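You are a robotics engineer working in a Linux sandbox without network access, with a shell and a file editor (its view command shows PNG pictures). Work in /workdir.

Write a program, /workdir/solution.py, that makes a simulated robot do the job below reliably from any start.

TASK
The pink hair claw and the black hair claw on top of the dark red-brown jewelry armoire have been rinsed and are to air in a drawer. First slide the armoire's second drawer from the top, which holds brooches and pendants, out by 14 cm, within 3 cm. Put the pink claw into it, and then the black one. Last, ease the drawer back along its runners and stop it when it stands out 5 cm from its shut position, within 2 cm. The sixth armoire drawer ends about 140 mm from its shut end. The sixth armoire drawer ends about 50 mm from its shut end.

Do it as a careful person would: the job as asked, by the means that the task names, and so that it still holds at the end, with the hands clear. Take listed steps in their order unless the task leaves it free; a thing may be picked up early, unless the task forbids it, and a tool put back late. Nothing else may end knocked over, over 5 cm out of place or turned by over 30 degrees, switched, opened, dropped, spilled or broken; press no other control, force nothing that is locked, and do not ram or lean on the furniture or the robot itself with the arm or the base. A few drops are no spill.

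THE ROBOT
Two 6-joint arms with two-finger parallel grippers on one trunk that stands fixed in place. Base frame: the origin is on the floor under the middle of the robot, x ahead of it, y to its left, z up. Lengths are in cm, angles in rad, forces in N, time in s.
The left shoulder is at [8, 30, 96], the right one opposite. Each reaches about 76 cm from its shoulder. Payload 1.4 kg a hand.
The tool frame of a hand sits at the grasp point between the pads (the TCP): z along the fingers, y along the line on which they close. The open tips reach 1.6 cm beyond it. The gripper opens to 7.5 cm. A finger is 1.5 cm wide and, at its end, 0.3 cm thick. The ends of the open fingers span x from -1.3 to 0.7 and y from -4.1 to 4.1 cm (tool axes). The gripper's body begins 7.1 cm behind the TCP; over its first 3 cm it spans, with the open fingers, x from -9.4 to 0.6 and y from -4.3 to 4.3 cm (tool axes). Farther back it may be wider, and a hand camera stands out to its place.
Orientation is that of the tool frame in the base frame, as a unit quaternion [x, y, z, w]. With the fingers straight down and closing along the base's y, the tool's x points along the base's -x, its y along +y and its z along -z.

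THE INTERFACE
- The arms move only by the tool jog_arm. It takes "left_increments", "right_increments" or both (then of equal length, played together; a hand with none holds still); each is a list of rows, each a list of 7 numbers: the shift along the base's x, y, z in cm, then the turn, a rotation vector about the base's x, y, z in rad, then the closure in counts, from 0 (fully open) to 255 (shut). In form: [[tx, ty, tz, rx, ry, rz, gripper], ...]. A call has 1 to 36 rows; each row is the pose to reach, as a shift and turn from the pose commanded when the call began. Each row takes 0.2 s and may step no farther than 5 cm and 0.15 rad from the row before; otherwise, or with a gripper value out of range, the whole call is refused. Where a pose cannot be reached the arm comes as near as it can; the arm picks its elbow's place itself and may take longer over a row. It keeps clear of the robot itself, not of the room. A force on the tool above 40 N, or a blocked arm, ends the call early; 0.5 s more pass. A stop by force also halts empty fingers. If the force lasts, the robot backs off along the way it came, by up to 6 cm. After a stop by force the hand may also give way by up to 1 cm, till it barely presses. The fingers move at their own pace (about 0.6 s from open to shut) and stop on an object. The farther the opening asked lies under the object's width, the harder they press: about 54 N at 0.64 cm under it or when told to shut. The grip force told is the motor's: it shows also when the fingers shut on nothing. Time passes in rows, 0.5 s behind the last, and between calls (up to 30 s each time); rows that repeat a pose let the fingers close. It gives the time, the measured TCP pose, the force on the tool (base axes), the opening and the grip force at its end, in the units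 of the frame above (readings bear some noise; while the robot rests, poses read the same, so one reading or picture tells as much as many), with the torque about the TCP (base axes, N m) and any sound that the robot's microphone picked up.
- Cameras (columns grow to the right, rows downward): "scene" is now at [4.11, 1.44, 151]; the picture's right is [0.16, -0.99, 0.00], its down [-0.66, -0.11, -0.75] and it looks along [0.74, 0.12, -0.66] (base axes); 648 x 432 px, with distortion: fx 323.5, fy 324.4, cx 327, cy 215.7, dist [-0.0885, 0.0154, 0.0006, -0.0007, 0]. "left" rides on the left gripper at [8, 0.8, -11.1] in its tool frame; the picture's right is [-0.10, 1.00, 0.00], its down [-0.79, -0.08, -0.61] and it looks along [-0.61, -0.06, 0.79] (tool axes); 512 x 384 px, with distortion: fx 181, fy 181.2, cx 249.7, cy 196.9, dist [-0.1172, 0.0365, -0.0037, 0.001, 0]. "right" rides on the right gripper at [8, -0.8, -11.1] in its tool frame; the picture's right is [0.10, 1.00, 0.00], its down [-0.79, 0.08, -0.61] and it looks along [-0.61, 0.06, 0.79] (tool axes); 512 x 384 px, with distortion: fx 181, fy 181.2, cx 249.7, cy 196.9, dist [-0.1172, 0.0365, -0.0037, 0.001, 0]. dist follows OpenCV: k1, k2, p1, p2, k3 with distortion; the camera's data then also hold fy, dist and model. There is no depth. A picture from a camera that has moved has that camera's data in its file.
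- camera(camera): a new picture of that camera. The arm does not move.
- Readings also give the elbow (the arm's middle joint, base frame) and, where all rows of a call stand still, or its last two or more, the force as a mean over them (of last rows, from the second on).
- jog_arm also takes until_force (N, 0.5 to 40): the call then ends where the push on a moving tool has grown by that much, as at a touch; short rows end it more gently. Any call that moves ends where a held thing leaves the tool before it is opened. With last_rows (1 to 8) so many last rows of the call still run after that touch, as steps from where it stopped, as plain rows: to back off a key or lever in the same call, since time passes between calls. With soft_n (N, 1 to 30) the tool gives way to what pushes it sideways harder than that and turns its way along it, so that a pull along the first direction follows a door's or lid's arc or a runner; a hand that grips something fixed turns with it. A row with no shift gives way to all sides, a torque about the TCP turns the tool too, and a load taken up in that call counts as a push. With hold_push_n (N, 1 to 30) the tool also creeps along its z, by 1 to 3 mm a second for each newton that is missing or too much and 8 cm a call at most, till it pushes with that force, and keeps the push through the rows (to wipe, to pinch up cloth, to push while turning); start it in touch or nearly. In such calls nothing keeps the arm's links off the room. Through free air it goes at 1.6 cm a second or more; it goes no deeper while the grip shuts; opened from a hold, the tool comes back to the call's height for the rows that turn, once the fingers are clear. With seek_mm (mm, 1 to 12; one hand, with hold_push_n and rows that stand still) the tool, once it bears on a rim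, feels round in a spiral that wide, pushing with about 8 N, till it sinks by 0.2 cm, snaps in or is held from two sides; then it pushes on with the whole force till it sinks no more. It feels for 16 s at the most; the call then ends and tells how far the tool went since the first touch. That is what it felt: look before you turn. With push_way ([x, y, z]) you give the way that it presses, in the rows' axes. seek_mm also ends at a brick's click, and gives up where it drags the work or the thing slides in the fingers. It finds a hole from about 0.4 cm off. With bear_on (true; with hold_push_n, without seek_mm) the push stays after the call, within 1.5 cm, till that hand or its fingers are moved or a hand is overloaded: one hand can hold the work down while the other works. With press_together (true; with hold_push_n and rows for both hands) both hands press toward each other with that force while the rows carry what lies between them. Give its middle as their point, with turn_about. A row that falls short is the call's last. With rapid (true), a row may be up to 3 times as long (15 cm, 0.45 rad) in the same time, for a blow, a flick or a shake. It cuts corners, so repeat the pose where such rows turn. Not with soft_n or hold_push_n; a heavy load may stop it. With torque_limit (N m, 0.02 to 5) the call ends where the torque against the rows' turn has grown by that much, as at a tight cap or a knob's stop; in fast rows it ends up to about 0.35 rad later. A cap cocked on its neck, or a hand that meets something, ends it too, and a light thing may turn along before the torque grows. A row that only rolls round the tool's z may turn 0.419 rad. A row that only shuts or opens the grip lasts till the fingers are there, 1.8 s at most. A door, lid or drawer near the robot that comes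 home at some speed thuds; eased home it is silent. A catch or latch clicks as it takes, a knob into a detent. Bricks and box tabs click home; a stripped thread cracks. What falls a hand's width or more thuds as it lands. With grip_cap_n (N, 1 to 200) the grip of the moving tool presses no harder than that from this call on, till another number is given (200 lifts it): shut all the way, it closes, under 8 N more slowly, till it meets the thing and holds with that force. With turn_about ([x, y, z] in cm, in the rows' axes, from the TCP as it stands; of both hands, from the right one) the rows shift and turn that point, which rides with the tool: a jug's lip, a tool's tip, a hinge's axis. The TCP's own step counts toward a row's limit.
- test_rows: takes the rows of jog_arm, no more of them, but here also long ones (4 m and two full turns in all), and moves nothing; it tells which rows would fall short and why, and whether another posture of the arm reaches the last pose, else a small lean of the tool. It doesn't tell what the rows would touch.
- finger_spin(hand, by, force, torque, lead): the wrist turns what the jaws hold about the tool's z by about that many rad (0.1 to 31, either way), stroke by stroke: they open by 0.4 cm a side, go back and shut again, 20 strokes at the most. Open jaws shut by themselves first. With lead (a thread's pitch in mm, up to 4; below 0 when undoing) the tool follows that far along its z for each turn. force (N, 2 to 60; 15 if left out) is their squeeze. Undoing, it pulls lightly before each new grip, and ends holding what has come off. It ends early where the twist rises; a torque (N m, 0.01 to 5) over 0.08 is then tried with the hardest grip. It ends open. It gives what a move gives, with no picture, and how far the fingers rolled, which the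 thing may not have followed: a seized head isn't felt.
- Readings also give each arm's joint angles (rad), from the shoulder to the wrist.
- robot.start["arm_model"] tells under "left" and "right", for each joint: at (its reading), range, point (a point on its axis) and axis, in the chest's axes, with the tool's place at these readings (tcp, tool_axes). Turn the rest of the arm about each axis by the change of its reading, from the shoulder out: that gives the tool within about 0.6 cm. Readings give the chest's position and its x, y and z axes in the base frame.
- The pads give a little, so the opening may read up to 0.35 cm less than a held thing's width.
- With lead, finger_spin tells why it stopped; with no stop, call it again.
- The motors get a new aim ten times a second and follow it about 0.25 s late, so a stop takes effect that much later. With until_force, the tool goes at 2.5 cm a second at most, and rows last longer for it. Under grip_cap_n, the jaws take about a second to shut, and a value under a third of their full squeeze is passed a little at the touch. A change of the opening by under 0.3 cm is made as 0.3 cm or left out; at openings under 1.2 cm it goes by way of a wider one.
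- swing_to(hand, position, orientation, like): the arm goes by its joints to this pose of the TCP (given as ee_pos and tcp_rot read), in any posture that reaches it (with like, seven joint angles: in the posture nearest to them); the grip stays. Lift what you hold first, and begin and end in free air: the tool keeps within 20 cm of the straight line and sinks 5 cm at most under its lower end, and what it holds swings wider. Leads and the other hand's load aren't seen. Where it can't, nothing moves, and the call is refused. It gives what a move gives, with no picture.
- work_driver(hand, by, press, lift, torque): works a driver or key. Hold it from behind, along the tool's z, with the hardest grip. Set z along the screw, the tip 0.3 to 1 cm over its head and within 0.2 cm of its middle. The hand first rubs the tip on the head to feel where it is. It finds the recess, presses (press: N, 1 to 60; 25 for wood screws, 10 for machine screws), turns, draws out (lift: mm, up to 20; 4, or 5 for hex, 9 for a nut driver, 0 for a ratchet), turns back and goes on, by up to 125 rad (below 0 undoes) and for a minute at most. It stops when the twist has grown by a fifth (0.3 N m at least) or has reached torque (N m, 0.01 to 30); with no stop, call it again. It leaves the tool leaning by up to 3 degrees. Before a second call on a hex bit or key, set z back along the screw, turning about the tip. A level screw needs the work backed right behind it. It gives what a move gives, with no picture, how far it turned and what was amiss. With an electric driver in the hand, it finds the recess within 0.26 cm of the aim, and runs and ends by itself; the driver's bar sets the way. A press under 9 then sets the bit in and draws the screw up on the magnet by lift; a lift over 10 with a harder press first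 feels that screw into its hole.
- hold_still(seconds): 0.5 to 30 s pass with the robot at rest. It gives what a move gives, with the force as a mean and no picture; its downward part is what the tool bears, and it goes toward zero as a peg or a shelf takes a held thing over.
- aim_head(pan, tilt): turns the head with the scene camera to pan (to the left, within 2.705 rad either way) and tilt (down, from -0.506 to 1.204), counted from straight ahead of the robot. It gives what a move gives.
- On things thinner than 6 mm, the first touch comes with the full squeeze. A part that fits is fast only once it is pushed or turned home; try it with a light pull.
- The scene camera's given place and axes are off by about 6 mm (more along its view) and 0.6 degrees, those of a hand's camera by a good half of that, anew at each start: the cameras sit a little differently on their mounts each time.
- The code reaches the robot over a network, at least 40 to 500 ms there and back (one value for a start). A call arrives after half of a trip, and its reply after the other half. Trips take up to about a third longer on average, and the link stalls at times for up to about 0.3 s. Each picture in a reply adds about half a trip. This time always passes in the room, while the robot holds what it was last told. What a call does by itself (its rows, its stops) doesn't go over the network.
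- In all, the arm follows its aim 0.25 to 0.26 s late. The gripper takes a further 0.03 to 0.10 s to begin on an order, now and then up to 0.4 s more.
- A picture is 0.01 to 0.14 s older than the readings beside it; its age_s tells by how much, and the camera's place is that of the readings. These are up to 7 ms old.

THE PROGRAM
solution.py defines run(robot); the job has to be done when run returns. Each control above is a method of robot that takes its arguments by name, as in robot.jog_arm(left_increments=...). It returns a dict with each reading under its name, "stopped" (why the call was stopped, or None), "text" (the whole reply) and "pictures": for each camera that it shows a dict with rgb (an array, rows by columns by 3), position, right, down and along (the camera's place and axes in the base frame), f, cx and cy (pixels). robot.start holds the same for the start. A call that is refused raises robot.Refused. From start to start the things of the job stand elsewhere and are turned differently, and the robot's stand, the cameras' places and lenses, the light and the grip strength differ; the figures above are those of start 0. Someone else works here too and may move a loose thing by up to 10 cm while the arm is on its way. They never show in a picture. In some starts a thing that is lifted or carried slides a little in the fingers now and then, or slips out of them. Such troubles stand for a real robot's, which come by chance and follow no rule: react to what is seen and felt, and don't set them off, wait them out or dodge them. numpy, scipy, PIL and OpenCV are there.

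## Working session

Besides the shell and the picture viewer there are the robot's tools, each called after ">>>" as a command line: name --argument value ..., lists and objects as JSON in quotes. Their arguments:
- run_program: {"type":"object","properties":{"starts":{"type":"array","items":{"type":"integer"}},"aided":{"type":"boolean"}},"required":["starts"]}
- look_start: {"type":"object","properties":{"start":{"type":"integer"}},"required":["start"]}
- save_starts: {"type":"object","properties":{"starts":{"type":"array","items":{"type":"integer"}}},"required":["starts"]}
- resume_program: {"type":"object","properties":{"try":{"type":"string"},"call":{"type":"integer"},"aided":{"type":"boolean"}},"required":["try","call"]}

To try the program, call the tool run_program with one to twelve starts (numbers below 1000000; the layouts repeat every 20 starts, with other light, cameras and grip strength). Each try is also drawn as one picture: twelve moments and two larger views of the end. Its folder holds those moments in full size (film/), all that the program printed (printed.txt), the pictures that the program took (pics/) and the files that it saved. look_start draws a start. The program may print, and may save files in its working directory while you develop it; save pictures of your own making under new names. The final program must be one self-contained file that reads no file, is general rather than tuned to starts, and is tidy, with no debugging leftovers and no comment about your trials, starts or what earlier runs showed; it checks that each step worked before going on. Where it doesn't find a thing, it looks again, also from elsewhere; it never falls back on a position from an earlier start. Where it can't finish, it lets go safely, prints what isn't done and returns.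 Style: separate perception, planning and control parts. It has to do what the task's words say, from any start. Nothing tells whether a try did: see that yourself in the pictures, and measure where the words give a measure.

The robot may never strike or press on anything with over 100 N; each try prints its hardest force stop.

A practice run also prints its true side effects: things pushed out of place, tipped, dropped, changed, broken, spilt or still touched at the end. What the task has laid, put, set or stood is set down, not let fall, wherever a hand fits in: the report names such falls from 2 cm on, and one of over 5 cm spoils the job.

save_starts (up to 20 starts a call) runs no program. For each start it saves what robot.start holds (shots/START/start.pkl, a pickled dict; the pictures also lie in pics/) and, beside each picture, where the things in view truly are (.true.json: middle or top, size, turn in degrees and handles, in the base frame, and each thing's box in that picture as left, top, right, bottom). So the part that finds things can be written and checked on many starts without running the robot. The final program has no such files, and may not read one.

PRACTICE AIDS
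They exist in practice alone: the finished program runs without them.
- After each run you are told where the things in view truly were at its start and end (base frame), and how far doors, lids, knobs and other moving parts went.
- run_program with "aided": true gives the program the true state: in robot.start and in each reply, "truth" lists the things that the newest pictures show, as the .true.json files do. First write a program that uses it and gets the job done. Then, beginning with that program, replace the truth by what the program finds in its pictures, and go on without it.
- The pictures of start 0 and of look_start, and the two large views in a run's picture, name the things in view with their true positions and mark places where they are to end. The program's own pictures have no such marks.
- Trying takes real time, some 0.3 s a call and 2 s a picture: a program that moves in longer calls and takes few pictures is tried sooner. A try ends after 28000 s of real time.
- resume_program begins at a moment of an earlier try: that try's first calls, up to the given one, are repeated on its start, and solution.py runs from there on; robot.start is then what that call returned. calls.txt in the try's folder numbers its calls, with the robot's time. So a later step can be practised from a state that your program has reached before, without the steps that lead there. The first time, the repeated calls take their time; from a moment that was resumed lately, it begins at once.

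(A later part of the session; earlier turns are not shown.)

```bash
cd /workdir/dev; export OMP_NUM_THREADS=1 OPENBLAS_NUM_THREADS=1; cat ../src/46_locator.py; grep -h " take " ../runs/0{16_start4,16_start9,18_start24,18_start23,21_start784,24_start1463,25_start1504,25_start1529}/notes.txt | cut -c1-100
```

```text
class Locator:
    """Keeps track of where the armoire stands and of how far the joints are off their readings.

    The state is the armoire's x, y and yaw in the base frame, then six offsets for each arm."""
    OFFSET_DOUBT = np.array([0.02, 0.025, 0.03, 0.04, 0.04, 0.04])
    ENOUGH_SUPPORT = 0.5

    def __init__(self, start):
        self.edges = armoire_edges()
        self.models = {side: ArmModel(side, start) for side in SIDES}
        self.slots = {side: np.arange(6) + 3 + 6 * index for index, side in enumerate(SIDES)}
        self.state = np.zeros(15)
        self.cover = np.diag(np.r_[0.9, 0.9, 0.01, self.OFFSET_DOUBT, self.OFFSET_DOUBT] ** 2)
        self.last_joints = {}
        self.read_mounts, self.mounts = {}, {}
        for side in SIDES:
            view = View(start["pictures"][side])
            self.read_mounts[side] = read_tool(start, side).inverse() @ view.read_pose
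            prior = Fit(self.read_mounts[side], 0.0, with_opening(pivot_cover((0, 0, 0), 0.3, 0.005), 0.01))
            fit = EdgeFitter(view, open_gripper_edges(side)).fit(prior)
            self.mounts[side] = fit.pose if fit.support > self.ENOUGH_SUPPORT else prior.pose
            note("mount", side, prior.step_to(fit)[:3], fit.support)  # dev

    def base(self, state=None):
        """The robot's base frame as seen from the armoire."""
        x, y, yaw = (self.state if state is None else state)[:3]
        return level_pose((x, y, 0), yaw).inverse()

    def arm(self, side, state=None):
        state = self.state if state is None else state
        return Arm(side, self.models[side], self.base(state), state[self.slots[side]])

    def scene_view(self, picture, tools):
        """A view from the head, with the arms (at these poses of the tools) marked as hiding things."""
        view = View(picture)
        cube = lattice(*[(-5, 5)] * 3)
        for side, model in self.models.items():
            tool = tools[side]
            joints = model.forward(model.inverse(tool)[0])[1]
            links = [np.vstack([a + cube, b + cube]) for a, b in zip(joints[:-1], joints[1:])]
            hand = [tool.carry(hull) for hull in hand_hulls(FULL_GAP)]
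            view.hide(links + hand + [tool.carry(self.mounts[side].p + cube / 3)], view.read_pose, 6)
        return view

    def discover(self, view):
        """Search a view from the head for the armoire.  Tells whether it was found."""
        fitter, fits = EdgeFitter(view, self.edges, sight_blockers), []
        for rough in rough_armoire_poses(view):
            camera = rough.inverse() @ view.read_pose
            cover = pivot_cover((-18, 0, TOP_Z) - camera.p, (1.8, 1.8, 0.8), (0.014, 0.014, 0.06))
            fits.append(fitter.fit(Fit(camera, 0.0, with_opening(cover, 0.3))))
        note("discover", [(round(fit.support, 2), fit.count) for fit in fits])  # dev
        fit = max(fits, key=lambda fit: fit.support, default=None)
        if not fit or fit.support < self.ENOUGH_SUPPORT + 0.1:
            return False
        view.pose = fit.pose
        found = view.read_pose @ fit.pose.inverse()
        self.state[:3] = *found.carry([(0, 0, 95)])[0, :2], heading_of(found.R[:, 0])
        return True

    def fit_scene_view(self, view, opening, doubt):
        """Place a view from the head.  Gives the drawer's opening, or None if the armoire doesn't show."""
        camera = self.base() @ view.read_pose
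        cover = pivot_cover((0, 0, 0), 0.6, 0.008) + pivot_cover((0, 0, 95) - camera.p, 0.6, 0.005)
        fit = EdgeFitter(view, self.edges, sight_blockers).fit(Fit(camera, opening, with_opening(cover, doubt)))
        note("scene", fit.support, fit.count, "opening", fit.opening, np.sqrt(fit.cover[6, 6]))  # dev
        keep("scene", view, fit)  # dev
        view.pose = fit.pose
        return fit.opening if fit.support > self.ENOUGH_SUPPORT else None

    def hand_view(self, picture, side, gap, held=None):
        view = View(picture)
        hulls = hand_hulls(gap) + ([held.carry(CLAW_CORNERS)] if held else [])
        view.hide(hulls, self.mounts[side], 3)
        return view

    def fit_hand_view(self, view, side, opening, doubt):
        """Place a view from a hand and learn from it.  Gives the drawer's opening, or None."""
        q = self.models[side].inverse(view.read_pose @ self.read_mounts[side].inverse())[0]
        slots = self.slots[side]
        travel = np.abs(q - self.last_joints.get(side, q))
        self.cover[slots, slots] += 0.003 ** 2 + (0.016 * np.tanh(np.linalg.norm(travel) / 0.5)) ** 2
        self.last_joints[side] = q

        def camera(state):
            return self.arm(side, state).forward(q)[0] @ self.mounts[side]

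        expected = camera(self.state)
        slopes = np.array([expected.step_to(camera(self.state + 1e-4 * step)) for step in np.eye(15)]).T / 1e-4
        cover = slopes @ self.cover @ slopes.T + pivot_cover((0, 0, 0), 0.05, 0.001)
        fit = EdgeFitter(view, self.edges, sight_blockers).fit(Fit(expected, opening, with_opening(cover, doubt)))
        keep(side, view, fit, q=q, state=self.state.copy())  # dev
        before = self.arm(side).forward(q)[0]  # dev
        if fit.support < self.ENOUGH_SUPPORT or fit.count < 40:
            note("hand fit refused", fit.support, fit.count)  # dev
            view.pose = expected
            return None
        gain = self.cover @ slopes.T @ np.linalg.inv(cover)
        self.state += gain @ expected.step_to(fit.pose)
        self.cover -= gain @ (cover - fit.cover[:6, :6]) @ gain.T
        view.pose = camera(self.state)
        note("hand", side, fit.support, fit.count, "tcp moved", before.step_to(self.arm(side).forward(q)[0]) * [1, 1, 1, 57, 57, 57], "opening", fit.opening, "dq", self.state[slots] * 57.3)  # dev
        return fit.opening
[27] take r c19.4 r0.4 s0.06 p61 az-132 y-11 at[-16.2   2.  107.5]
[47] take r c17.8 r0.5 s0.04 p61 az-136 y-7 at[-16.1   1.5 107.4]
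[64] take r c18.8 r0.5 s0.04 p62 az-142 y-8 at[-16.4   1.2 107.5]
[81] take r c20.2 r0.4 s0.04 p62 az-139 y-11 at[-16.4   0.6 107.5]
[98] take r c19.9 r0.5 s0.04 p62 az-143 y-10 at[-16.1   0.3 107.5]
[125] take r c21.0 r0.4 s0.04 p63 az-141 y-12 at[-16.4   0.3 107.5]
[142] take r c21.7 r0.4 s0.04 p63 az-140 y-13 at[-16.6   0.3 107.5]
[37] take r c11.0 r0.4 s0.09 p85 az-169 y0 at[-11.5 -11.7 104.3]
[63] take r c5.8 r0.6 s0.12 p52 az-143 y-0 at[ -6.8  -0.9 107.4]
[29] take r c20.8 r0.4 s0.05 p62 az-131 y-13 at[-16.5   1.7 107.5]
[55] take r c2.1 r0.6 s0.12 p49 az-169 y-0 at[ -8.3   4.3 105.1]
[75] take r c2.0 r0.6 s0.12 p48 az-168 y-0 at[ -8.2   4.6 105.2]
[27] take r c7.8 r0.5 s0.07 p51 az-110 y-1 at[-10.4  -9.6 105.1]
[53] take r c1.9 r0.7 s0.12 p43 az-117 y-0 at[-11.6  -1.8 105.3]
[27] take r c20.3 r0.4 s0.06 p62 az-132 y-13 at[-16.5   2.  107.5]
[53] take r c2.0 r0.6 s0.12 p48 az-168 y0 at[ -8.2   4.6 105.2]
[27] take r c8.1 r0.4 s0.08 p52 az-109 y-2 at[-10.4  -9.3 105.1]
[53] take r c1.8 r0.6 s0.12 p44 az-116 y0 at[-11.7  -2.2 105.2]
[27] take r c26.2 r0.4 s0.06 p63 az-131 y-15 at[-16.6   2.1 107.5]
[52] take r c2.1 r0.6 s0.12 p49 az-170 y0 at[ -8.7   4.4 105.1]
[32] take r c14.8 r0.2 s0.07 p88 az-172 y0 at[-11.8 -11.5 104.3]
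[59] take r c2.1 r0.6 s0.12 p50 az-146 y-0 at[ -7.   -0.5 105.1]
```

```bash
cd /workdir; ls; wc -l src/*.py; cat src/50_planning.py
```

```text
build.py
dev
pics
runs
shots
solution.py
src
src_v1
src_v2
src_v3
start0
view
   18 src/00_head.py
   99 src/10_geometry.py
  196 src/20_things.py
  140 src/30_robot.py
  243 src/40_vision.py
  143 src/44_claws.py
  105 src/46_locator.py
  347 src/50_planning.py
  105 src/60_control.py
  366 src/70_job.py
 1762 total


# ------------------------------------------------------------------ planning

@dataclass
class World:
    """What is known of the things' places, in the armoire's frame.  The trinkets are points
    on the drawer's floor, given as they lie when it is shut."""
    opening: float = 0.0
    claws: dict = field(default_factory=dict)
    trinkets: KDTree = field(default_factory=lambda: KDTree(np.zeros((0, 2))))
    robot_base: Pose = None

    def without(self, colour):
        return replace(self, claws={name: claw for name, claw in self.claws.items() if name != colour})

    def boxes(self):
        """The obstacles, as rows of centre, half sizes and yaw."""
        def row(corners, frame):
            low, high = np.min(corners, 0), np.max(corners, 0)
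            return [*frame.carry([(low + high) / 2])[0], *(high - low) / 2, heading_of(frame.R[:, 0])]

        rows = [row(box, level_pose((0, 0, 0), 0)) for box in solid_boxes(self.opening) + ROOM_BOXES]
        rows += [row(box, self.robot_base) for box in TRUNK_BOXES]
        for claw in self.claws.values():
            rows += [row(CLAW_RESTS[claw.rest].carry(part), level_pose(claw.spot, claw.yaw))
                     for part in CLAW_PARTS]
        return np.array(rows, np.float32)

    def trinket_room(self, points):
        """For each set of points, the least level distance of its low ones to the trinkets (3 at most)."""
        distances, _ = self.trinkets.query(points[..., :2] - (self.opening, 0), distance_upper_bound=3)
        return np.minimum(distances + np.maximum(points[..., 2] - TRAY_Z - 2.2, 0), 3).min(-1)

    def support(self, places):
        """How far places lie inside the area, seen from above, of the top and the open drawer."""
        u, v = places[..., 0], np.abs(places[..., 1])
        over_top = np.minimum(-2.5 - u, 21.0 - v)
        return np.maximum(over_top, np.minimum(self.opening + FRONT_BACK - u, TRAY_HALF - v))


def clearance(centres, radii, boxes):
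    """For each set of balls, its least distance to the boxes (negative inside; 6 at most)."""
    x, y, z = np.ascontiguousarray(np.moveaxis(centres, -1, 0), np.float32)
    radii = radii.astype(np.float32)
    least = np.full(x.shape, 6, np.float32)
    for cx, cy, cz, hx, hy, hz, yaw in boxes:
        a, b = x - cx, y - cy
        if yaw:
            a, b = a * np.cos(yaw) + b * np.sin(yaw), b * np.cos(yaw) - a * np.sin(yaw)
        a, b, c = np.abs(a) - hx, np.abs(b) - hy, np.abs(z - cz) - hz
        outside = np.sqrt(np.maximum(a, 0) ** 2 + np.maximum(b, 0) ** 2 + np.maximum(c, 0) ** 2)
        np.minimum(least, outside + np.minimum(np.maximum(np.maximum(a, b), c), 0) - radii, out=least)
    return least.min(-1)


def lack(value, wanted, scale):
    """The cost of falling short of a wanted value."""
    return (np.maximum(wanted - value, 0) / scale) ** 2


def strain(room, slack, wanted_room):
    """The cost of passing close to things or to the limits of the joints."""
    return lack(room, wanted_room, 0.45) + lack(room, 0.2, 0.08) + lack(slack, 0.12, 0.05) + lack(slack, 0.03, 0.008)


@dataclass
class Body:
    """An arm with its gripper at one opening, and with what it holds, as balls."""
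    arm: Arm
    balls: np.ndarray

    @staticmethod
    def of(arm, gap, held=None):
        balls = hand_balls(arm.side, gap)
        if held:
            balls = np.vstack([balls, np.c_[held.carry(CLAW_SKIN), np.zeros(len(CLAW_SKIN))]])
        return Body(arm, balls)

    def room(self, q, boxes, tool=None):
        """Clearance at these joint angles; a tool pose that is out of reach may be given too."""
        reached, skeleton = self.arm.forward(q)
        centres = np.concatenate([(tool or reached).carry(self.balls[:, :3]), arm_ball_centres(skeleton)], -2)
        return clearance(centres, np.r_[self.balls[:, 3], ARM_RADII], boxes)

    def check(self, tool, boxes):
        """Clearance and joint slack at these poses of the tool."""
        q, slack = self.arm.inverse(tool)
        return self.room(q, boxes, tool), slack


@dataclass
class Stroke:
    """A straight move of the tool to a pose, from `way` away of it, with the fingers `gap` apart.
    `row` holds the figures that it was laid out from."""
    arm: Arm
    pose: Pose
    way: np.ndarray
    gap: float
    cost: float = 0.0
    room: float = 0.0
    slack: float = 0.0
    row: np.ndarray = None

    @property
    def feasible(self):
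        return self.room > 0.1 and self.slack > 0.02

    def along(self, shares):
        """The tool's poses at these shares of the way out; the shares make the first axis."""
        return self.pose.shifted(np.multiply.outer(shares, self.way))


def best_stroke(lay_out, low, high, trials=240, rounds=12, like=None):
    """The stroke of least cost among those that lay_out makes of rows between the bounds.
    The search takes in the surroundings of an earlier stroke, if one is given."""
    seeds = []
    if like:
        scatter = np.random.default_rng(0).normal(0, 0.03, (trials // 4, len(low)))
        seeds = [like.row, np.clip(like.row + scatter * np.subtract(high, low), low, high)]
    row, _ = minimise(lambda rows: lay_out(rows).cost, low, high, trials, rounds, seeds)
    many = lay_out(row[None])
    return Stroke(many.arm, many.pose[0], many.way[0], many.gap,
                  float(many.cost[0]), float(many.room[0]), float(many.slack[0]), row)


def way_back(R, slant):
    """A direction back from the fingertips that keeps to the plane of the pads."""
    return R[..., 0] * np.sin(slant)[..., None] - R[..., 2] * np.cos(slant)[..., None]


FINGERS_DOWN = np.diag([-1.0, 1.0, -1.0])
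FINGERS_TO_FRONT = np.array([[0.0, 0, -1], [0, -1, 0], [-1, 0, 0]])
KNOB_GAP = 4.4
KNOB_RETREAT = 0.6
LIFT = 3.0
RELEASE_HEIGHT = 0.3


def leaning_tool(heading, pitch, roll=0.0):
    """Orientations with the fingers pitched from straight down toward a heading."""
    level = turn(np.multiply.outer(heading, UP))
    return level @ turn(np.multiply.outer(roll, OUT)) @ turn(np.multiply.outer(-pitch, ALONG)) @ FINGERS_DOWN


def plan_knob_grip(arm, world, goal):
    """How to take the drawer's knob so that it can be slid to the opening `goal`."""
    body, gripping = Body.of(arm, KNOB_GAP), Body.of(arm, KNOB_WIDTH)
    knob = np.array([KNOB_U + world.opening, 0, KNOB_HEIGHTS[DRAWER]])
    slide = (goal - world.opening) * OUT
    before, after = world.boxes(), replace(world, opening=goal).boxes()
    tips = gripping.balls[gripping.balls[:, 2] > 0, :3]

    def lay_out(rows):
        roll, skew, pitch = rows.T
        R = turn(np.outer(roll, OUT)) @ turn(np.outer(skew, UP)) @ turn(np.outer(pitch, ALONG)) @ FINGERS_TO_FRONT
        lead = -((tips - [-0.5, 0, 0]) @ np.swapaxes(R, 1, 2))[..., 0].min(-1) + 0.15
        depth = (lead - (KNOB_U - PLATE_U) + 0.25) / -R[:, 0, 2]
        pose = Pose(R, knob + 0.5 * R[..., 0] - depth[:, None] * R[..., 2])
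        stroke = Stroke(arm, pose, -9 * R[..., 2], KNOB_GAP)
        coming, going = stroke.along([0, 0.5, 1]), stroke.along([0, 0.3, KNOB_RETREAT]).shifted(slide)
        room, slack = np.minimum(body.check(coming, before), body.check(going, after)).min(1)
        slack = np.minimum(slack, arm.inverse(pose.shifted(slide / 2))[1])
        cost = (strain(room, slack, 1.5) + lack(slack, 0.3, 0.3) + (skew / 0.15) ** 2 + (pitch / 0.6) ** 2
                + lack(1.7 - depth, 1.0, 0.15) + 0.3 * np.sin(roll) ** 2)
        return replace(stroke, cost=cost, room=room, slack=slack)

    return best_stroke(lay_out, (-np.pi, -0.4, -1.0), (np.pi, 0.4, 1.0))


def plan_look(arm, mount, world, corners, eye):
    """A pose from which the hand's camera, near the place `eye`, has the corners in the part of its
    picture that the gripper leaves free."""
    body, boxes = Body.of(arm, FULL_GAP), world.boxes()
    ahead = heading_of(eye - arm.base.p)

    def lay_out(rows):
        R = leaning_tool(ahead + rows[:, 3], rows[:, 4], rows[:, 5])
        pose = Pose(R, eye + rows[:, :3] - R @ mount.p)
        seen = (pose @ mount).inverse().carry(corners)
        right, down = np.arctan2(seen[..., 0], seen[..., 2]), np.arctan2(seen[..., 1], seen[..., 2])
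        framing = lack(-np.abs(right), -0.85, 0.1) + lack(down, -0.75, 0.05) + lack(-down, 0.1, 0.15)
        room, slack = body.check(pose, boxes)
        cost = strain(room, slack, 3.5) + framing.sum(1) + np.sum((rows[:, :3] / (2.0, 6.0, 5.0)) ** 2, 1)
        return Stroke(arm, pose, 0 * pose.p, FULL_GAP, cost, room, slack)

    return best_stroke(lay_out, (-8, -12, -6, -1.3, -0.6, -0.5), (8, 12, 10, 1.3, 1.2, 0.5), 150, 14)


def plan_tray_look(arm, mount, world):
    """A pose from which the hand's camera overlooks the floor of the open drawer."""
    front = world.opening + FRONT_BACK
    floor = lattice((-3, front), (-TRAY_HALF, TRAY_HALF), [TRAY_Z + 1])
    return plan_look(arm, mount, world, floor, np.array([front, 0, 108.0]))


def plan_top_look(arm, mount, world):
    """A pose from which the hand's camera overlooks the front part of the top."""
    return plan_look(arm, mount, world, lattice((-22, -3), (-20, 20), [TOP_Z]), np.array([10.0, 0, 126.0]))


def bite(points):
    """How far points, given in the tool's frame, lie within the outline of the pads."""
    x, z = points[..., 0], points[..., 2]
    return np.minimum(np.minimum(0.35 - x, 1.7 - z), 0.8 * (x + 1.2) + 0.6 * (1.6 - z))


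def plan_claw_grip(arm, world, colour, grip, like=None):
    """How to take a claw by a grip."""
    claw, boxes = world.claws[colour], world.without(colour).boxes()
    contacts = claw.pose.carry(grip.contacts)
    corners = claw.pose.carry(CLAW_CORNERS[CLAW_CORNERS[:, 2] > grip.floor])
    middle = claw.pose.carry([CLAW_MIDDLE])
    heading = grip.heading(claw)
    gap, reach, rise = FULL_GAP, 6.5, 2.5
    if claw.in_tray:
        gap, reach, rise = min(FULL_GAP, max(grip.width + 2.2, 6.0)), 9.0, 7.0
    balls = hand_balls(arm.side, gap)
    fingers, body = balls[balls[:, 2] > -3], Body(arm, balls[balls[:, 2] <= -3])
    tips = fingers[fingers[:, 2] > 1, :3]

    def lay_out(rows):
        skew, roll, pitch, ahead, height, slant = rows.T
        R = leaning_tool(heading + skew, pitch, roll)
        pad = contacts.mean(0) + ahead[:, None] * turn(np.outer(heading + skew, UP))[..., 0] + np.outer(height, UP)
        pad += R[..., 1] * dot(contacts.mean(0) - pad, R[..., 1])[:, None]
        pose = Pose(R, pad + 0.6 * R[..., 0])
        stroke = Stroke(arm, pose, reach * way_back(R, slant), gap)
        path = pose.shifted(np.stack([0 * stroke.way, 0.5 * stroke.way, stroke.way, 0 * stroke.way + LIFT * UP]))
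        room, slack = body.check(path, boxes)
        room = np.minimum(room, clearance(path.carry(fingers[:, :3]), fingers[:, 3], boxes[1:])).min(0)
        slack = (slack + [[0], [0], [0], [0.04]]).min(0)
        skim = (pose.carry(fingers[:, :3])[..., 2] - fingers[:, 3]).min(-1) - claw.spot[2]
        skim -= grip.floor - (grip.floor > 0) * np.abs(R[:, 2, 1]) * (gap - grip.width) / 2
        local = pose.inverse()
        lever = np.linalg.norm((local.carry(contacts) - local.carry(middle))[..., ::2], axis=-1)
        depth = (bite(local.carry(contacts)) - 0.1 * (lever - lever.min(-1, keepdims=True))).max(-1)
        play = gap / 2 - np.abs(local.carry(corners)[..., 1]).max(-1)
        cost = (strain(room, slack, 1.3) + lack(skim, 0.65, 0.15) + lack(depth, 0.9, 0.25) + lack(depth, 0.3, 0.05)
                + lack(play, 1.3, 0.45) + (skew / 0.2) ** 2 + (roll / 0.15) ** 2 + (ahead / 2.0) ** 2
                + (slant / 0.7) ** 2 + (pitch / 1.0) ** 4 + lack(stroke.way[:, 2], rise, 2.0)
                + lack(world.trinket_room(pose.carry(tips)), 1.0, 0.4) + grip.cost)
        return replace(stroke, cost=cost, room=np.min([room, skim, depth, play], 0), slack=slack)

    return best_stroke(lay_out, (-0.6, -0.45, -0.6, -3.0, -1.0, -1.0), (0.6, 0.45, 1.65, 3.0, 2.0, 0.6), like=like)


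def may_reach(arm, claw, grip):
    """A quick test of whether a grip is worth planning."""
    skew, pitch = lattice((-0.35, 0, 0.35), np.linspace(-0.4, 1.6, 11)).T
    R = leaning_tool(grip.heading(claw) + skew, pitch)
    return arm.inverse(Pose(R, claw.pose.carry(grip.contacts).mean(0) - R[..., 2]))[1].max() > -0.05


def plan_set_down(arm, world, held, width, carried, like=None):
    """How to set down in the drawer a claw that has the pose `held` in the tool's frame.
    It stands as it stood while the tool has the orientation `carried`, or one turned about z.
    The first claw keeps to one side, to leave room for the second."""
    gap = min(FULL_GAP, width + 1.4)
    body, boxes = Body.of(arm, gap, held), world.boxes()
    middle = held.carry([CLAW_MIDDLE])[0]
    low_parts = np.vstack([held.carry(CLAW_SKIN), body.balls[body.balls[:, 2] > 1, :3]])
    heading = heading_of(-arm.base.p) - heading_of(carried[:, 1]) + np.pi / 2
    first = not any(claw.in_tray for claw in world.claws.values())

    def lay_out(rows):
        yaw, lean_u, lean_v, u, v, slant = rows.T
        R = turn(np.c_[lean_u, lean_v, 0 * u]) @ turn(np.outer(heading + yaw, UP)) @ carried
        lowest = (low_parts @ R[:, 2].T).min(0)
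        pose = Pose(R, np.c_[u, v, TRAY_Z + RELEASE_HEIGHT - lowest] - R @ middle * [1, 1, 0])
        way = way_back(R, slant)
        way *= 9.0 / np.maximum(way[:, 2:], 0.6)
        stroke = Stroke(arm, pose, way, gap)
        room, slack = np.min(body.check(stroke.along([0, 0.25, 0.5, 0.75, 1]), boxes), 1)
        centre = pose.p + R @ middle
        roll = dot(np.c_[lean_u, lean_v], (R @ held.R[:, 0])[:, :2])
        cost = (strain(room, slack, 1.6) + (lean_u ** 2 + lean_v ** 2) / 0.3 ** 2 + (slant / 1.5) ** 2
                + lack(TRAY_Z + 2.6, centre[:, 2], 0.35) + lack(way[:, 2], 9, 1.0)
                + lack(world.trinket_room(pose.carry(low_parts)), 1.2, 0.45) + first * lack(np.abs(v), 4.5, 2.5)
                + lack(world.support(centre + way), 3.5, 1.2) + lack(0.2, np.abs(roll), 0.12))
        return replace(stroke, cost=cost, room=room, slack=slack)

    reach = (world.opening + FRONT_BACK - 1.5, TRAY_HALF - 2.5)
    return best_stroke(lay_out, (-np.pi, -1, -1, -4, -reach[1], -1.0), (np.pi, 1, 1, *reach, 0.6), 300, 16, like)


@dataclass
class Transfer:
    """How to move a claw: the grip on it, the stroke to take it and the stroke to set it down."""
    colour: str
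    grip: Grip
    take: Stroke
    put: Stroke


def plan_transfer(arms, world, colour, failed=()):
    """The best way to set a claw down in the drawer, or None.  Those that have failed count less."""
    claw = world.claws[colour]
    options = []
    for arm in arms:
        for grip in GRIPS[claw.rest]:
            too_fine = grip.floor > 0 and claw.in_tray and claw.match < 0.85
            if not too_fine and may_reach(arm, claw, grip):
                take = plan_claw_grip(arm, world, colour, grip)
                failures = sum(plan.grip is grip and plan.take.arm.side == arm.side for plan in failed)
                options.append((take.cost + 4 * failures, grip, take))
    best, least = None, np.inf
    for cost, grip, take in sorted(options, key=lambda option: option[0]):
        if take.feasible and cost + 1.5 < least:
            held = take.pose.inverse() @ claw.pose
            put = plan_set_down(take.arm, world.without(colour), held, grip.width, take.pose.R)
            if put.feasible and cost + put.cost < least:
                best, least = Transfer(colour, grip, take, put), cost + put.cost
                note("  option", grip.axis, grip.flipped, grip.width, describe(take), describe(put))  # dev
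    return best


def plan_route(body, start, end, world, carrying=False):
    """Joint angles from start to end round the obstacles, and the least clearance on the way.
    What is carried stays low, and over the top or the drawer."""
    boxes = world.boxes()
    ends = body.room(np.array([start, end]), boxes)

    def paths(rows, count):
        share = np.linspace(0, 1, count)[:, None]
        bulges = np.pad(rows.reshape(-1, 2, 4), ((0, 0), (0, 0), (0, 2)))
        q = start + share * (end - start) + np.sin(np.pi * share * (1, 2)) @ bulges
        return np.clip(q, *(body.arm.model.limits + (0.02, -0.02)).T)

    def cost(rows):
        q = paths(rows, 18)
        places = body.arm.forward(q)[0].p
        gone = np.linalg.norm(places - places[:, :1], axis=-1), np.linalg.norm(places - places[:, -1:], axis=-1)
        wanted = np.minimum(np.minimum(ends[0] + 0.3 * gone[0], ends[1] + 0.3 * gone[1]), 2.2 if carrying else 3.5)
        slack = body.arm.model.slack(q)
        total = lack(body.room(q, boxes), wanted, 0.3) + lack(slack, np.minimum(slack[:, [0, -1]].min(), 0.1), 0.02)
        if carrying:
            total += lack(world.support(places), 3.0, 2.0) + lack(TOP_Z + 5, places[..., 2], 3.0)
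        return total.mean(1) + 3 * dot(rows, rows)

    best = np.zeros(8)
    if cost(best[None])[0] > 0.05:
        reach = np.array([0.5, 0.9, 0.9, 0.9, 0.25, 0.4, 0.4, 0.4])
        near = np.random.default_rng(0).normal(0, 0.2, (100, 8)) * reach
        best, _ = minimise(cost, -reach, reach, 80, 14, [best, near])
    q = paths(best[None], 60)[0]
    return q, float(np.min(body.room(q, boxes) - min(ends.min(), 0)))
```

```bash
cd /workdir; cat src/70_job.py
```

```text
# ------------------------------------------------------------------- the job

WORKING_OPENING, AIRING_OPENING = 15.4, 5.0
COLOURS = ("pink", "black")
CLAW_SQUEEZE, KNOB_SQUEEZE = 20, 200
ATTEMPTS = 8


class Job:
    """The steps of the job; each looks, plans, moves and checks the outcome."""

    def __init__(self, robot):
        self.robot = robot
        self.locator = Locator(robot.start)
        self.hands = {side: Hand(robot, side, self.locator) for side in SIDES}
        self.world = World()
        self.wood = None
        self.stowed = []

    @property
    def arms(self):
        return [hand.arm for hand in self.hands.values()]

    # Looking

    def scene_view(self, picture=None):
        picture = picture or self.robot.camera(camera="scene")["pictures"]["scene"]
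        tools = {side: read_tool(hand.readings, side) for side, hand in self.hands.items()}
        return self.locator.scene_view(picture, tools)

    def face_armoire(self, aside=0.0):
        eye = self.robot.start["pictures"]["scene"]["position"]
        sight = self.locator.base().inverse().carry([(-3, 0, 97)])[0] - eye
        self.robot.aim_head(pan=heading_of(sight) + aside, tilt=float(np.arcsin(-unit(sight)[2])))

    def find_armoire(self):
        found = self.locator.discover(self.scene_view(self.robot.start["pictures"]["scene"]))
        for pan in (0.0, 0.5, -0.5, 1.0, -1.0):
            if not found:
                self.robot.aim_head(pan=pan, tilt=0.75)
                found = self.locator.discover(self.scene_view())
        if not found:
            raise Trouble("the armoire is not in sight")
        self.world.robot_base = self.locator.base()
        self.face_armoire()

    def look_from_head(self, doubt=0.3):
        """Park the arms, and measure the drawer's opening in a view from the head."""
        self.park()
        for aside in (0.2, -0.2, 0.0):
            view = self.scene_view()
            opening = self.locator.fit_scene_view(view, self.world.opening, doubt)
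            if opening is not None:
                self.world.opening = opening
                return view
            self.face_armoire(aside)
        raise Trouble("the armoire is lost from sight")

    def look_from_hand(self, hand, doubt=None, held=None):
        """Correct the hand's place by its camera; given a doubt, measure the drawer's opening too."""
        picture = self.robot.camera(camera=hand.side)["pictures"][hand.side]
        view = self.locator.hand_view(picture, hand.side, hand.gap, held)
        opening = self.locator.fit_hand_view(view, hand.side, self.world.opening, doubt or 0.2)
        if doubt and opening is not None:
            self.world.opening = opening
        return view

    def views_from(self, plan_viewpoint):
        """Views from each hand in turn that can get to its viewpoint, the handiest first."""
        plans = {hand: plan_viewpoint(hand.arm, self.locator.mounts[side], self.world)
                 for side, hand in self.hands.items()}
        for hand in sorted(plans, key=lambda hand: plans[hand].cost + 0.2 * hand.miss(plans[hand].pose)):
            note("look", describe(plans[hand]))  # dev
            if plans[hand].feasible:
                self.travel_to(hand, plans[hand].pose)
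                yield self.look_from_hand(hand)

    def note_claws(self, finder, colours):
        self.world.claws.update({colour: claw for colour in colours if (claw := finder.find(colour))})

    def survey_top(self, view):
        finder = TopFinder(view, self.wood)
        self.wood = finder.wood
        self.note_claws(finder, [colour for colour in COLOURS if colour not in self.stowed])

    def survey_trinkets(self):
        for view in self.views_from(plan_tray_look):
            keep("tray", view, None, opening=self.world.opening)  # dev
            self.world.trinkets = KDTree(TrayFinder(view, self.world.opening).trinkets() - (self.world.opening, 0))
            return

    def find_in_tray(self, colour):
        """Look into the drawer for a claw that the world lacks.  Tells whether it is there."""
        for view in self.views_from(plan_tray_look):
            keep("tray", view, None, opening=self.world.opening)  # dev
            self.note_claws(TrayFinder(view, self.world.opening), [*self.stowed, colour])
            if colour in self.world.claws:
                return True
        return False

    def search(self, colour):
        """Look for a claw on the top from the head, then in the drawer and on the top from the hands."""
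        self.world = self.world.without(colour)
        self.survey_top(self.look_from_head())
        if colour in self.world.claws or self.find_in_tray(colour):
            return
        for view in self.views_from(plan_top_look):
            self.survey_top(view)
            if colour in self.world.claws:
                return
        raise Trouble(f"the {colour} claw is not to be seen")

    # Moving

    def travel(self, hand, end, held=None):
        """Move an arm to the joint angles `end`.  The move ends early if what it holds slips out."""
        for _ in range(3):
            body = Body.of(hand.arm, hand.gap, held)
            path, room = plan_route(body, hand.joints, end, self.world, held is not None)
            note("route", hand.side, "room", room, body.room(path[[0, -1]], self.world.boxes()))  # dev
            if room < -0.7:
                break
            if hand.follow(path, 1.4 if held else 3.5) or (held and not hand.holds):
                return
            if np.abs(hand.joints - end).max() < 0.08:
                return
        raise Trouble("there is no free way for the arm")

    def travel_to(self, hand, goal, held=None):
        """Move a hand to a pose, with the other arm parked out of its way."""
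        for other in self.hands.values():
            if other is not hand:
                self.park([other])
        self.travel(hand, hand.arm.inverse(goal)[0], held)

    def park(self, hands=None):
        for hand in hands or self.hands.values():
            if np.abs(hand.joints - PARKED).max() > 0.15:
                self.travel(hand, PARKED)

    # The drawer

    def slide_drawer(self, goal):
        """Bring the drawer to an opening, and check from the head that it stays there."""
        self.world.claws = {colour: claw for colour, claw in self.world.claws.items() if not claw.in_tray}
        for _ in range(4):
            plan = min((plan_knob_grip(arm, self.world, goal) for arm in self.arms), key=lambda plan: plan.cost)
            note("knob", describe(plan))  # dev
            if not plan.feasible:
                raise Trouble("the knob is out of reach")
            hand = self.hands[plan.arm.side]
            self.slide_by_knob(hand, plan, goal)
            self.look_from_head(doubt=1.0)
            if abs(self.world.opening - goal) < 0.9:
                return
        raise Trouble("the drawer doesn't come to rest where it should")

    def slide_by_knob(self, hand, plan, goal):
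        """Take the knob, slide the drawer, let go and back off."""
        planned_at = self.world.opening
        hand.open_to(plan.gap)
        self.travel_to(hand, plan.along(1.0))
        self.look_from_hand(hand, doubt=0.3)
        hand.go_straight(plan.along(0.5), 1.5)
        self.look_from_hand(hand, doubt=0.3)
        plan.pose = plan.pose.shifted((self.world.opening - planned_at) * OUT)
        for share in (0.3, 0.0):
            hand.feel_to(plan.along(share))
        hand.shut(KNOB_SQUEEZE)
        self.draw(hand, goal)
        hand.open_to(plan.gap)
        hand.go_by(KNOB_RETREAT * plan.way, 1.0)

    def draw(self, hand, goal):
        """Slide the drawer while the hand holds its knob, and then take the strain off the arm."""
        stretch = 0.0
        for _ in range(4):
            rest = goal - self.world.opening
            if abs(rest) < 0.3 or abs(hand.gap - KNOB_WIDTH) > 0.5:
                break
            before = hand.pose.p[0]
            smooth = hand.go_by(rest * OUT, 0.8)
            gone = hand.pose.p[0] - before
            stretch = stretch + rest - gone if smooth else 0.0
            self.world.opening += gone
            if abs(rest) > 3:
                self.look_from_hand(hand, doubt=0.5)
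        hand.go_by(-0.8 * np.clip(stretch, -3, 3) * OUT, 0.8)

    # The claws

    def stow(self, colour):
        """Set a claw down in the drawer.  One that has fallen into it is taken up and set down anew."""
        self.search(colour)
        failed, sure = [], False
        for _ in range(ATTEMPTS):
            plan = plan_transfer(self.arms, self.world, colour, failed)
            if not plan:
                break
            hand, spot = self.hands[plan.take.arm.side], self.world.claws[colour].spot
            if self.approach(hand, plan) or sure:
                if self.move_claw(hand, plan) and self.find_in_tray(colour):
                    self.stowed.append(colour)
                    return
                failed.append(plan)
            self.search(colour)
            sure = np.linalg.norm(self.world.claws[colour].spot - spot) < 1.5
            failed = failed if sure else []
        if not self.world.claws[colour].in_tray:
            raise Trouble(f"the {colour} claw can't be picked up")
        print(f"The {colour} claw lies in the drawer, but it fell there and could not be set down anew.")
        self.stowed.append(colour)

    def move_claw(self, hand, plan):
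        """With the hand over a claw: plan the stroke to it anew, take it and set it down.
        Tells whether that worked."""
        plan.take = plan_claw_grip(hand.arm, self.world, plan.colour, plan.grip, plan.take)
        note("take", describe(plan.take))  # dev
        if not plan.take.feasible:
            return False
        self.travel_to(hand, plan.take.along(1.0))
        if self.close_in(hand, plan):
            hand.shut(CLAW_SQUEEZE)
        claw = self.world.claws.pop(plan.colour)
        if hand.holds and hand.gap > plan.grip.width - 1.7:
            held = squared_up(hand.pose.inverse() @ claw.pose, plan.grip)
            put = plan_set_down(hand.arm, self.world, held, max(hand.gap, plan.grip.width), hand.pose.R, plan.put)
            note("put", describe(put))  # dev
            if put.feasible and self.lift(hand):
                return self.put(hand, put, held)
        if hand.holds:
            hand.feel_to(plan.take.pose)
        self.release(hand, plan.take)
        return False

    def spot_claw(self, hand, colour, reach):
        """Correct a claw's place by the hand's camera.  Tells False if the view says that it has gone."""
        view, claw = self.look_from_hand(hand), self.world.claws[colour]
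        finder = TrayFinder(view, self.world.opening) if claw.in_tray else TopFinder(view, self.wood)
        seen = finder.refine(colour, claw, reach)
        note("refined", seen.spot - claw.spot, np.degrees(seen.yaw - claw.yaw), seen.match, seen.shown)  # dev
        keep("claw", view, None, claw=seen, colour=colour)  # dev
        if seen.shown < 0.45:
            return True
        if seen.match < 0.12 or np.linalg.norm(seen.spot - claw.spot) > 1.8 or abs(seen.yaw - claw.yaw) > 0.45:
            return False
        self.world.claws[colour] = seen
        return True

    def approach(self, hand, plan):
        """Bring the hand over a claw and look at it from there.  Tells False if it seems to have gone."""
        height = self.world.claws[plan.colour].spot[2]
        hand.open_to(plan.take.gap)
        self.travel_to(hand, plan.take.along(1.0).shifted(2 * UP))
        in_place = self.spot_claw(hand, plan.colour, 3.0)
        claw = self.world.claws[plan.colour]
        self.world.claws[plan.colour] = replace(claw, spot=np.r_[claw.spot[:2], height])
        return in_place

    def close_in(self, hand, plan):
        """Bring the open fingers round a claw; the stroke follows what is seen.  Tells whether they got there."""
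        take = plan.take
        for share in (0.45, 0.0):
            spot = self.world.claws[plan.colour].spot
            self.spot_claw(hand, plan.colour, 1.0)
            take.pose = take.pose.shifted(self.world.claws[plan.colour].spot - spot)
            hand.feel_to(take.along(share))
            if hand.miss(take.along(share)) > 1.0:
                return False
        self.look_from_hand(hand)  # dev
        return True

    @staticmethod
    def lift(hand):
        """Lift a claw a little.  Tells whether it still sits in the fingers as it did."""
        gap = hand.gap
        return hand.go_by(LIFT * UP, 0.8) and hand.holds and hand.gap > gap - 0.9

    def put(self, hand, put, held):
        """Carry the held claw into the drawer and set it down.  Tells whether that worked.
        A claw that has slid down in the fingers, which narrows their gap, meets the floor sooner."""
        gap = hand.gap
        for _ in range(3):
            self.travel_to(hand, put.along(1.0), held)
            inject(hand)  # dev
            if not hand.holds:
                hand.open_to(put.gap)
                return False
            for share in (0.5, 0.0):
                if hand.holds:
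                    self.look_from_hand(hand, held=held)
                    hand.feel_to(put.along(share))
            kept, leeway = hand.holds, 2.0 if hand.gap > gap - 0.9 else 4.0
            if not kept or hand.pose.p[2] < put.pose.p[2] + leeway:
                self.release(hand, put)
                return kept
            hand.go_straight(put.along(1.0), 1.0)
        raise Trouble("something blocks the way into the drawer")

    @staticmethod
    def release(hand, stroke):
        """Open the fingers and draw the hand back along a stroke."""
        hand.open_to(stroke.gap)
        out = unit(stroke.way)
        hand.go_by(out * max(0.0, dot(stroke.along(1.0).p - hand.pose.p, out)), 1.0)

    # The whole

    def let_go(self):
        """Lower a claw that is still held until it rests, open the fingers and draw the arms back."""
        for hand in self.hands.values():
            if hand.holds:
                u, _, z = hand.pose.p
                if u < self.world.opening + FRONT_BACK:
                    floor = TOP_Z if u < FRONT_MIDDLE else TRAY_Z
                    hand.go_by(min(0.0, floor + 2.2 - z) * UP, 0.6, until_force=14)
                hand.open_to(min(FULL_GAP, max(hand.gap, CLAW_WIDTH) + 1.5))
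                hand.go_by(-6 * hand.pose.R[:, 2], 1.0, until_force=14)
        if self.world.robot_base:
            self.park()

    def open_drawer(self):
        self.survey_top(self.look_from_head())
        self.slide_drawer(WORKING_OPENING)
        self.survey_trinkets()

    def steps(self):
        return [("find the armoire", self.find_armoire),
                ("slide the drawer out", self.open_drawer),
                *((f"put the {colour} claw into the drawer", partial(self.stow, colour)) for colour in COLOURS),
                ("ease the drawer back", partial(self.slide_drawer, AIRING_OPENING))]

    def carry_out(self, step):
        """Do a step.  After trouble, begin it once more with empty hands and parked arms."""
        try:
            step()
        except (Trouble, self.robot.Refused):
            note("RETRY", traceback.format_exc()[-200:])  # dev
            self.let_go()
            step()


def squared_up(held, grip):
    """A claw's pose in the tool's frame once the pads have squared it up and centred it."""
    axis = held.R[:, grip.axis]
    R = turn(np.cross(axis, ALONG) * np.sign(axis[1])) @ held.R
    middle = held.carry(grip.contacts).mean(0) * [1, 0, 1]
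    return Pose(R, middle - R @ grip.contacts.mean(0))


def run(robot):
    robot = Recorder(robot)  # dev
    job = Job(robot)
    steps = job.steps()
    try:
        while steps:
            job.carry_out(steps[0][1])
            steps.pop(0)
    except (Trouble, robot.Refused) as trouble:
        print(f"Stopped, as {trouble}. Not done: {'; '.join(name for name, _ in steps)}.")
        with suppress(Trouble, robot.Refused):
            job.let_go()
    finally:  # dev
        robot.save()  # dev
```

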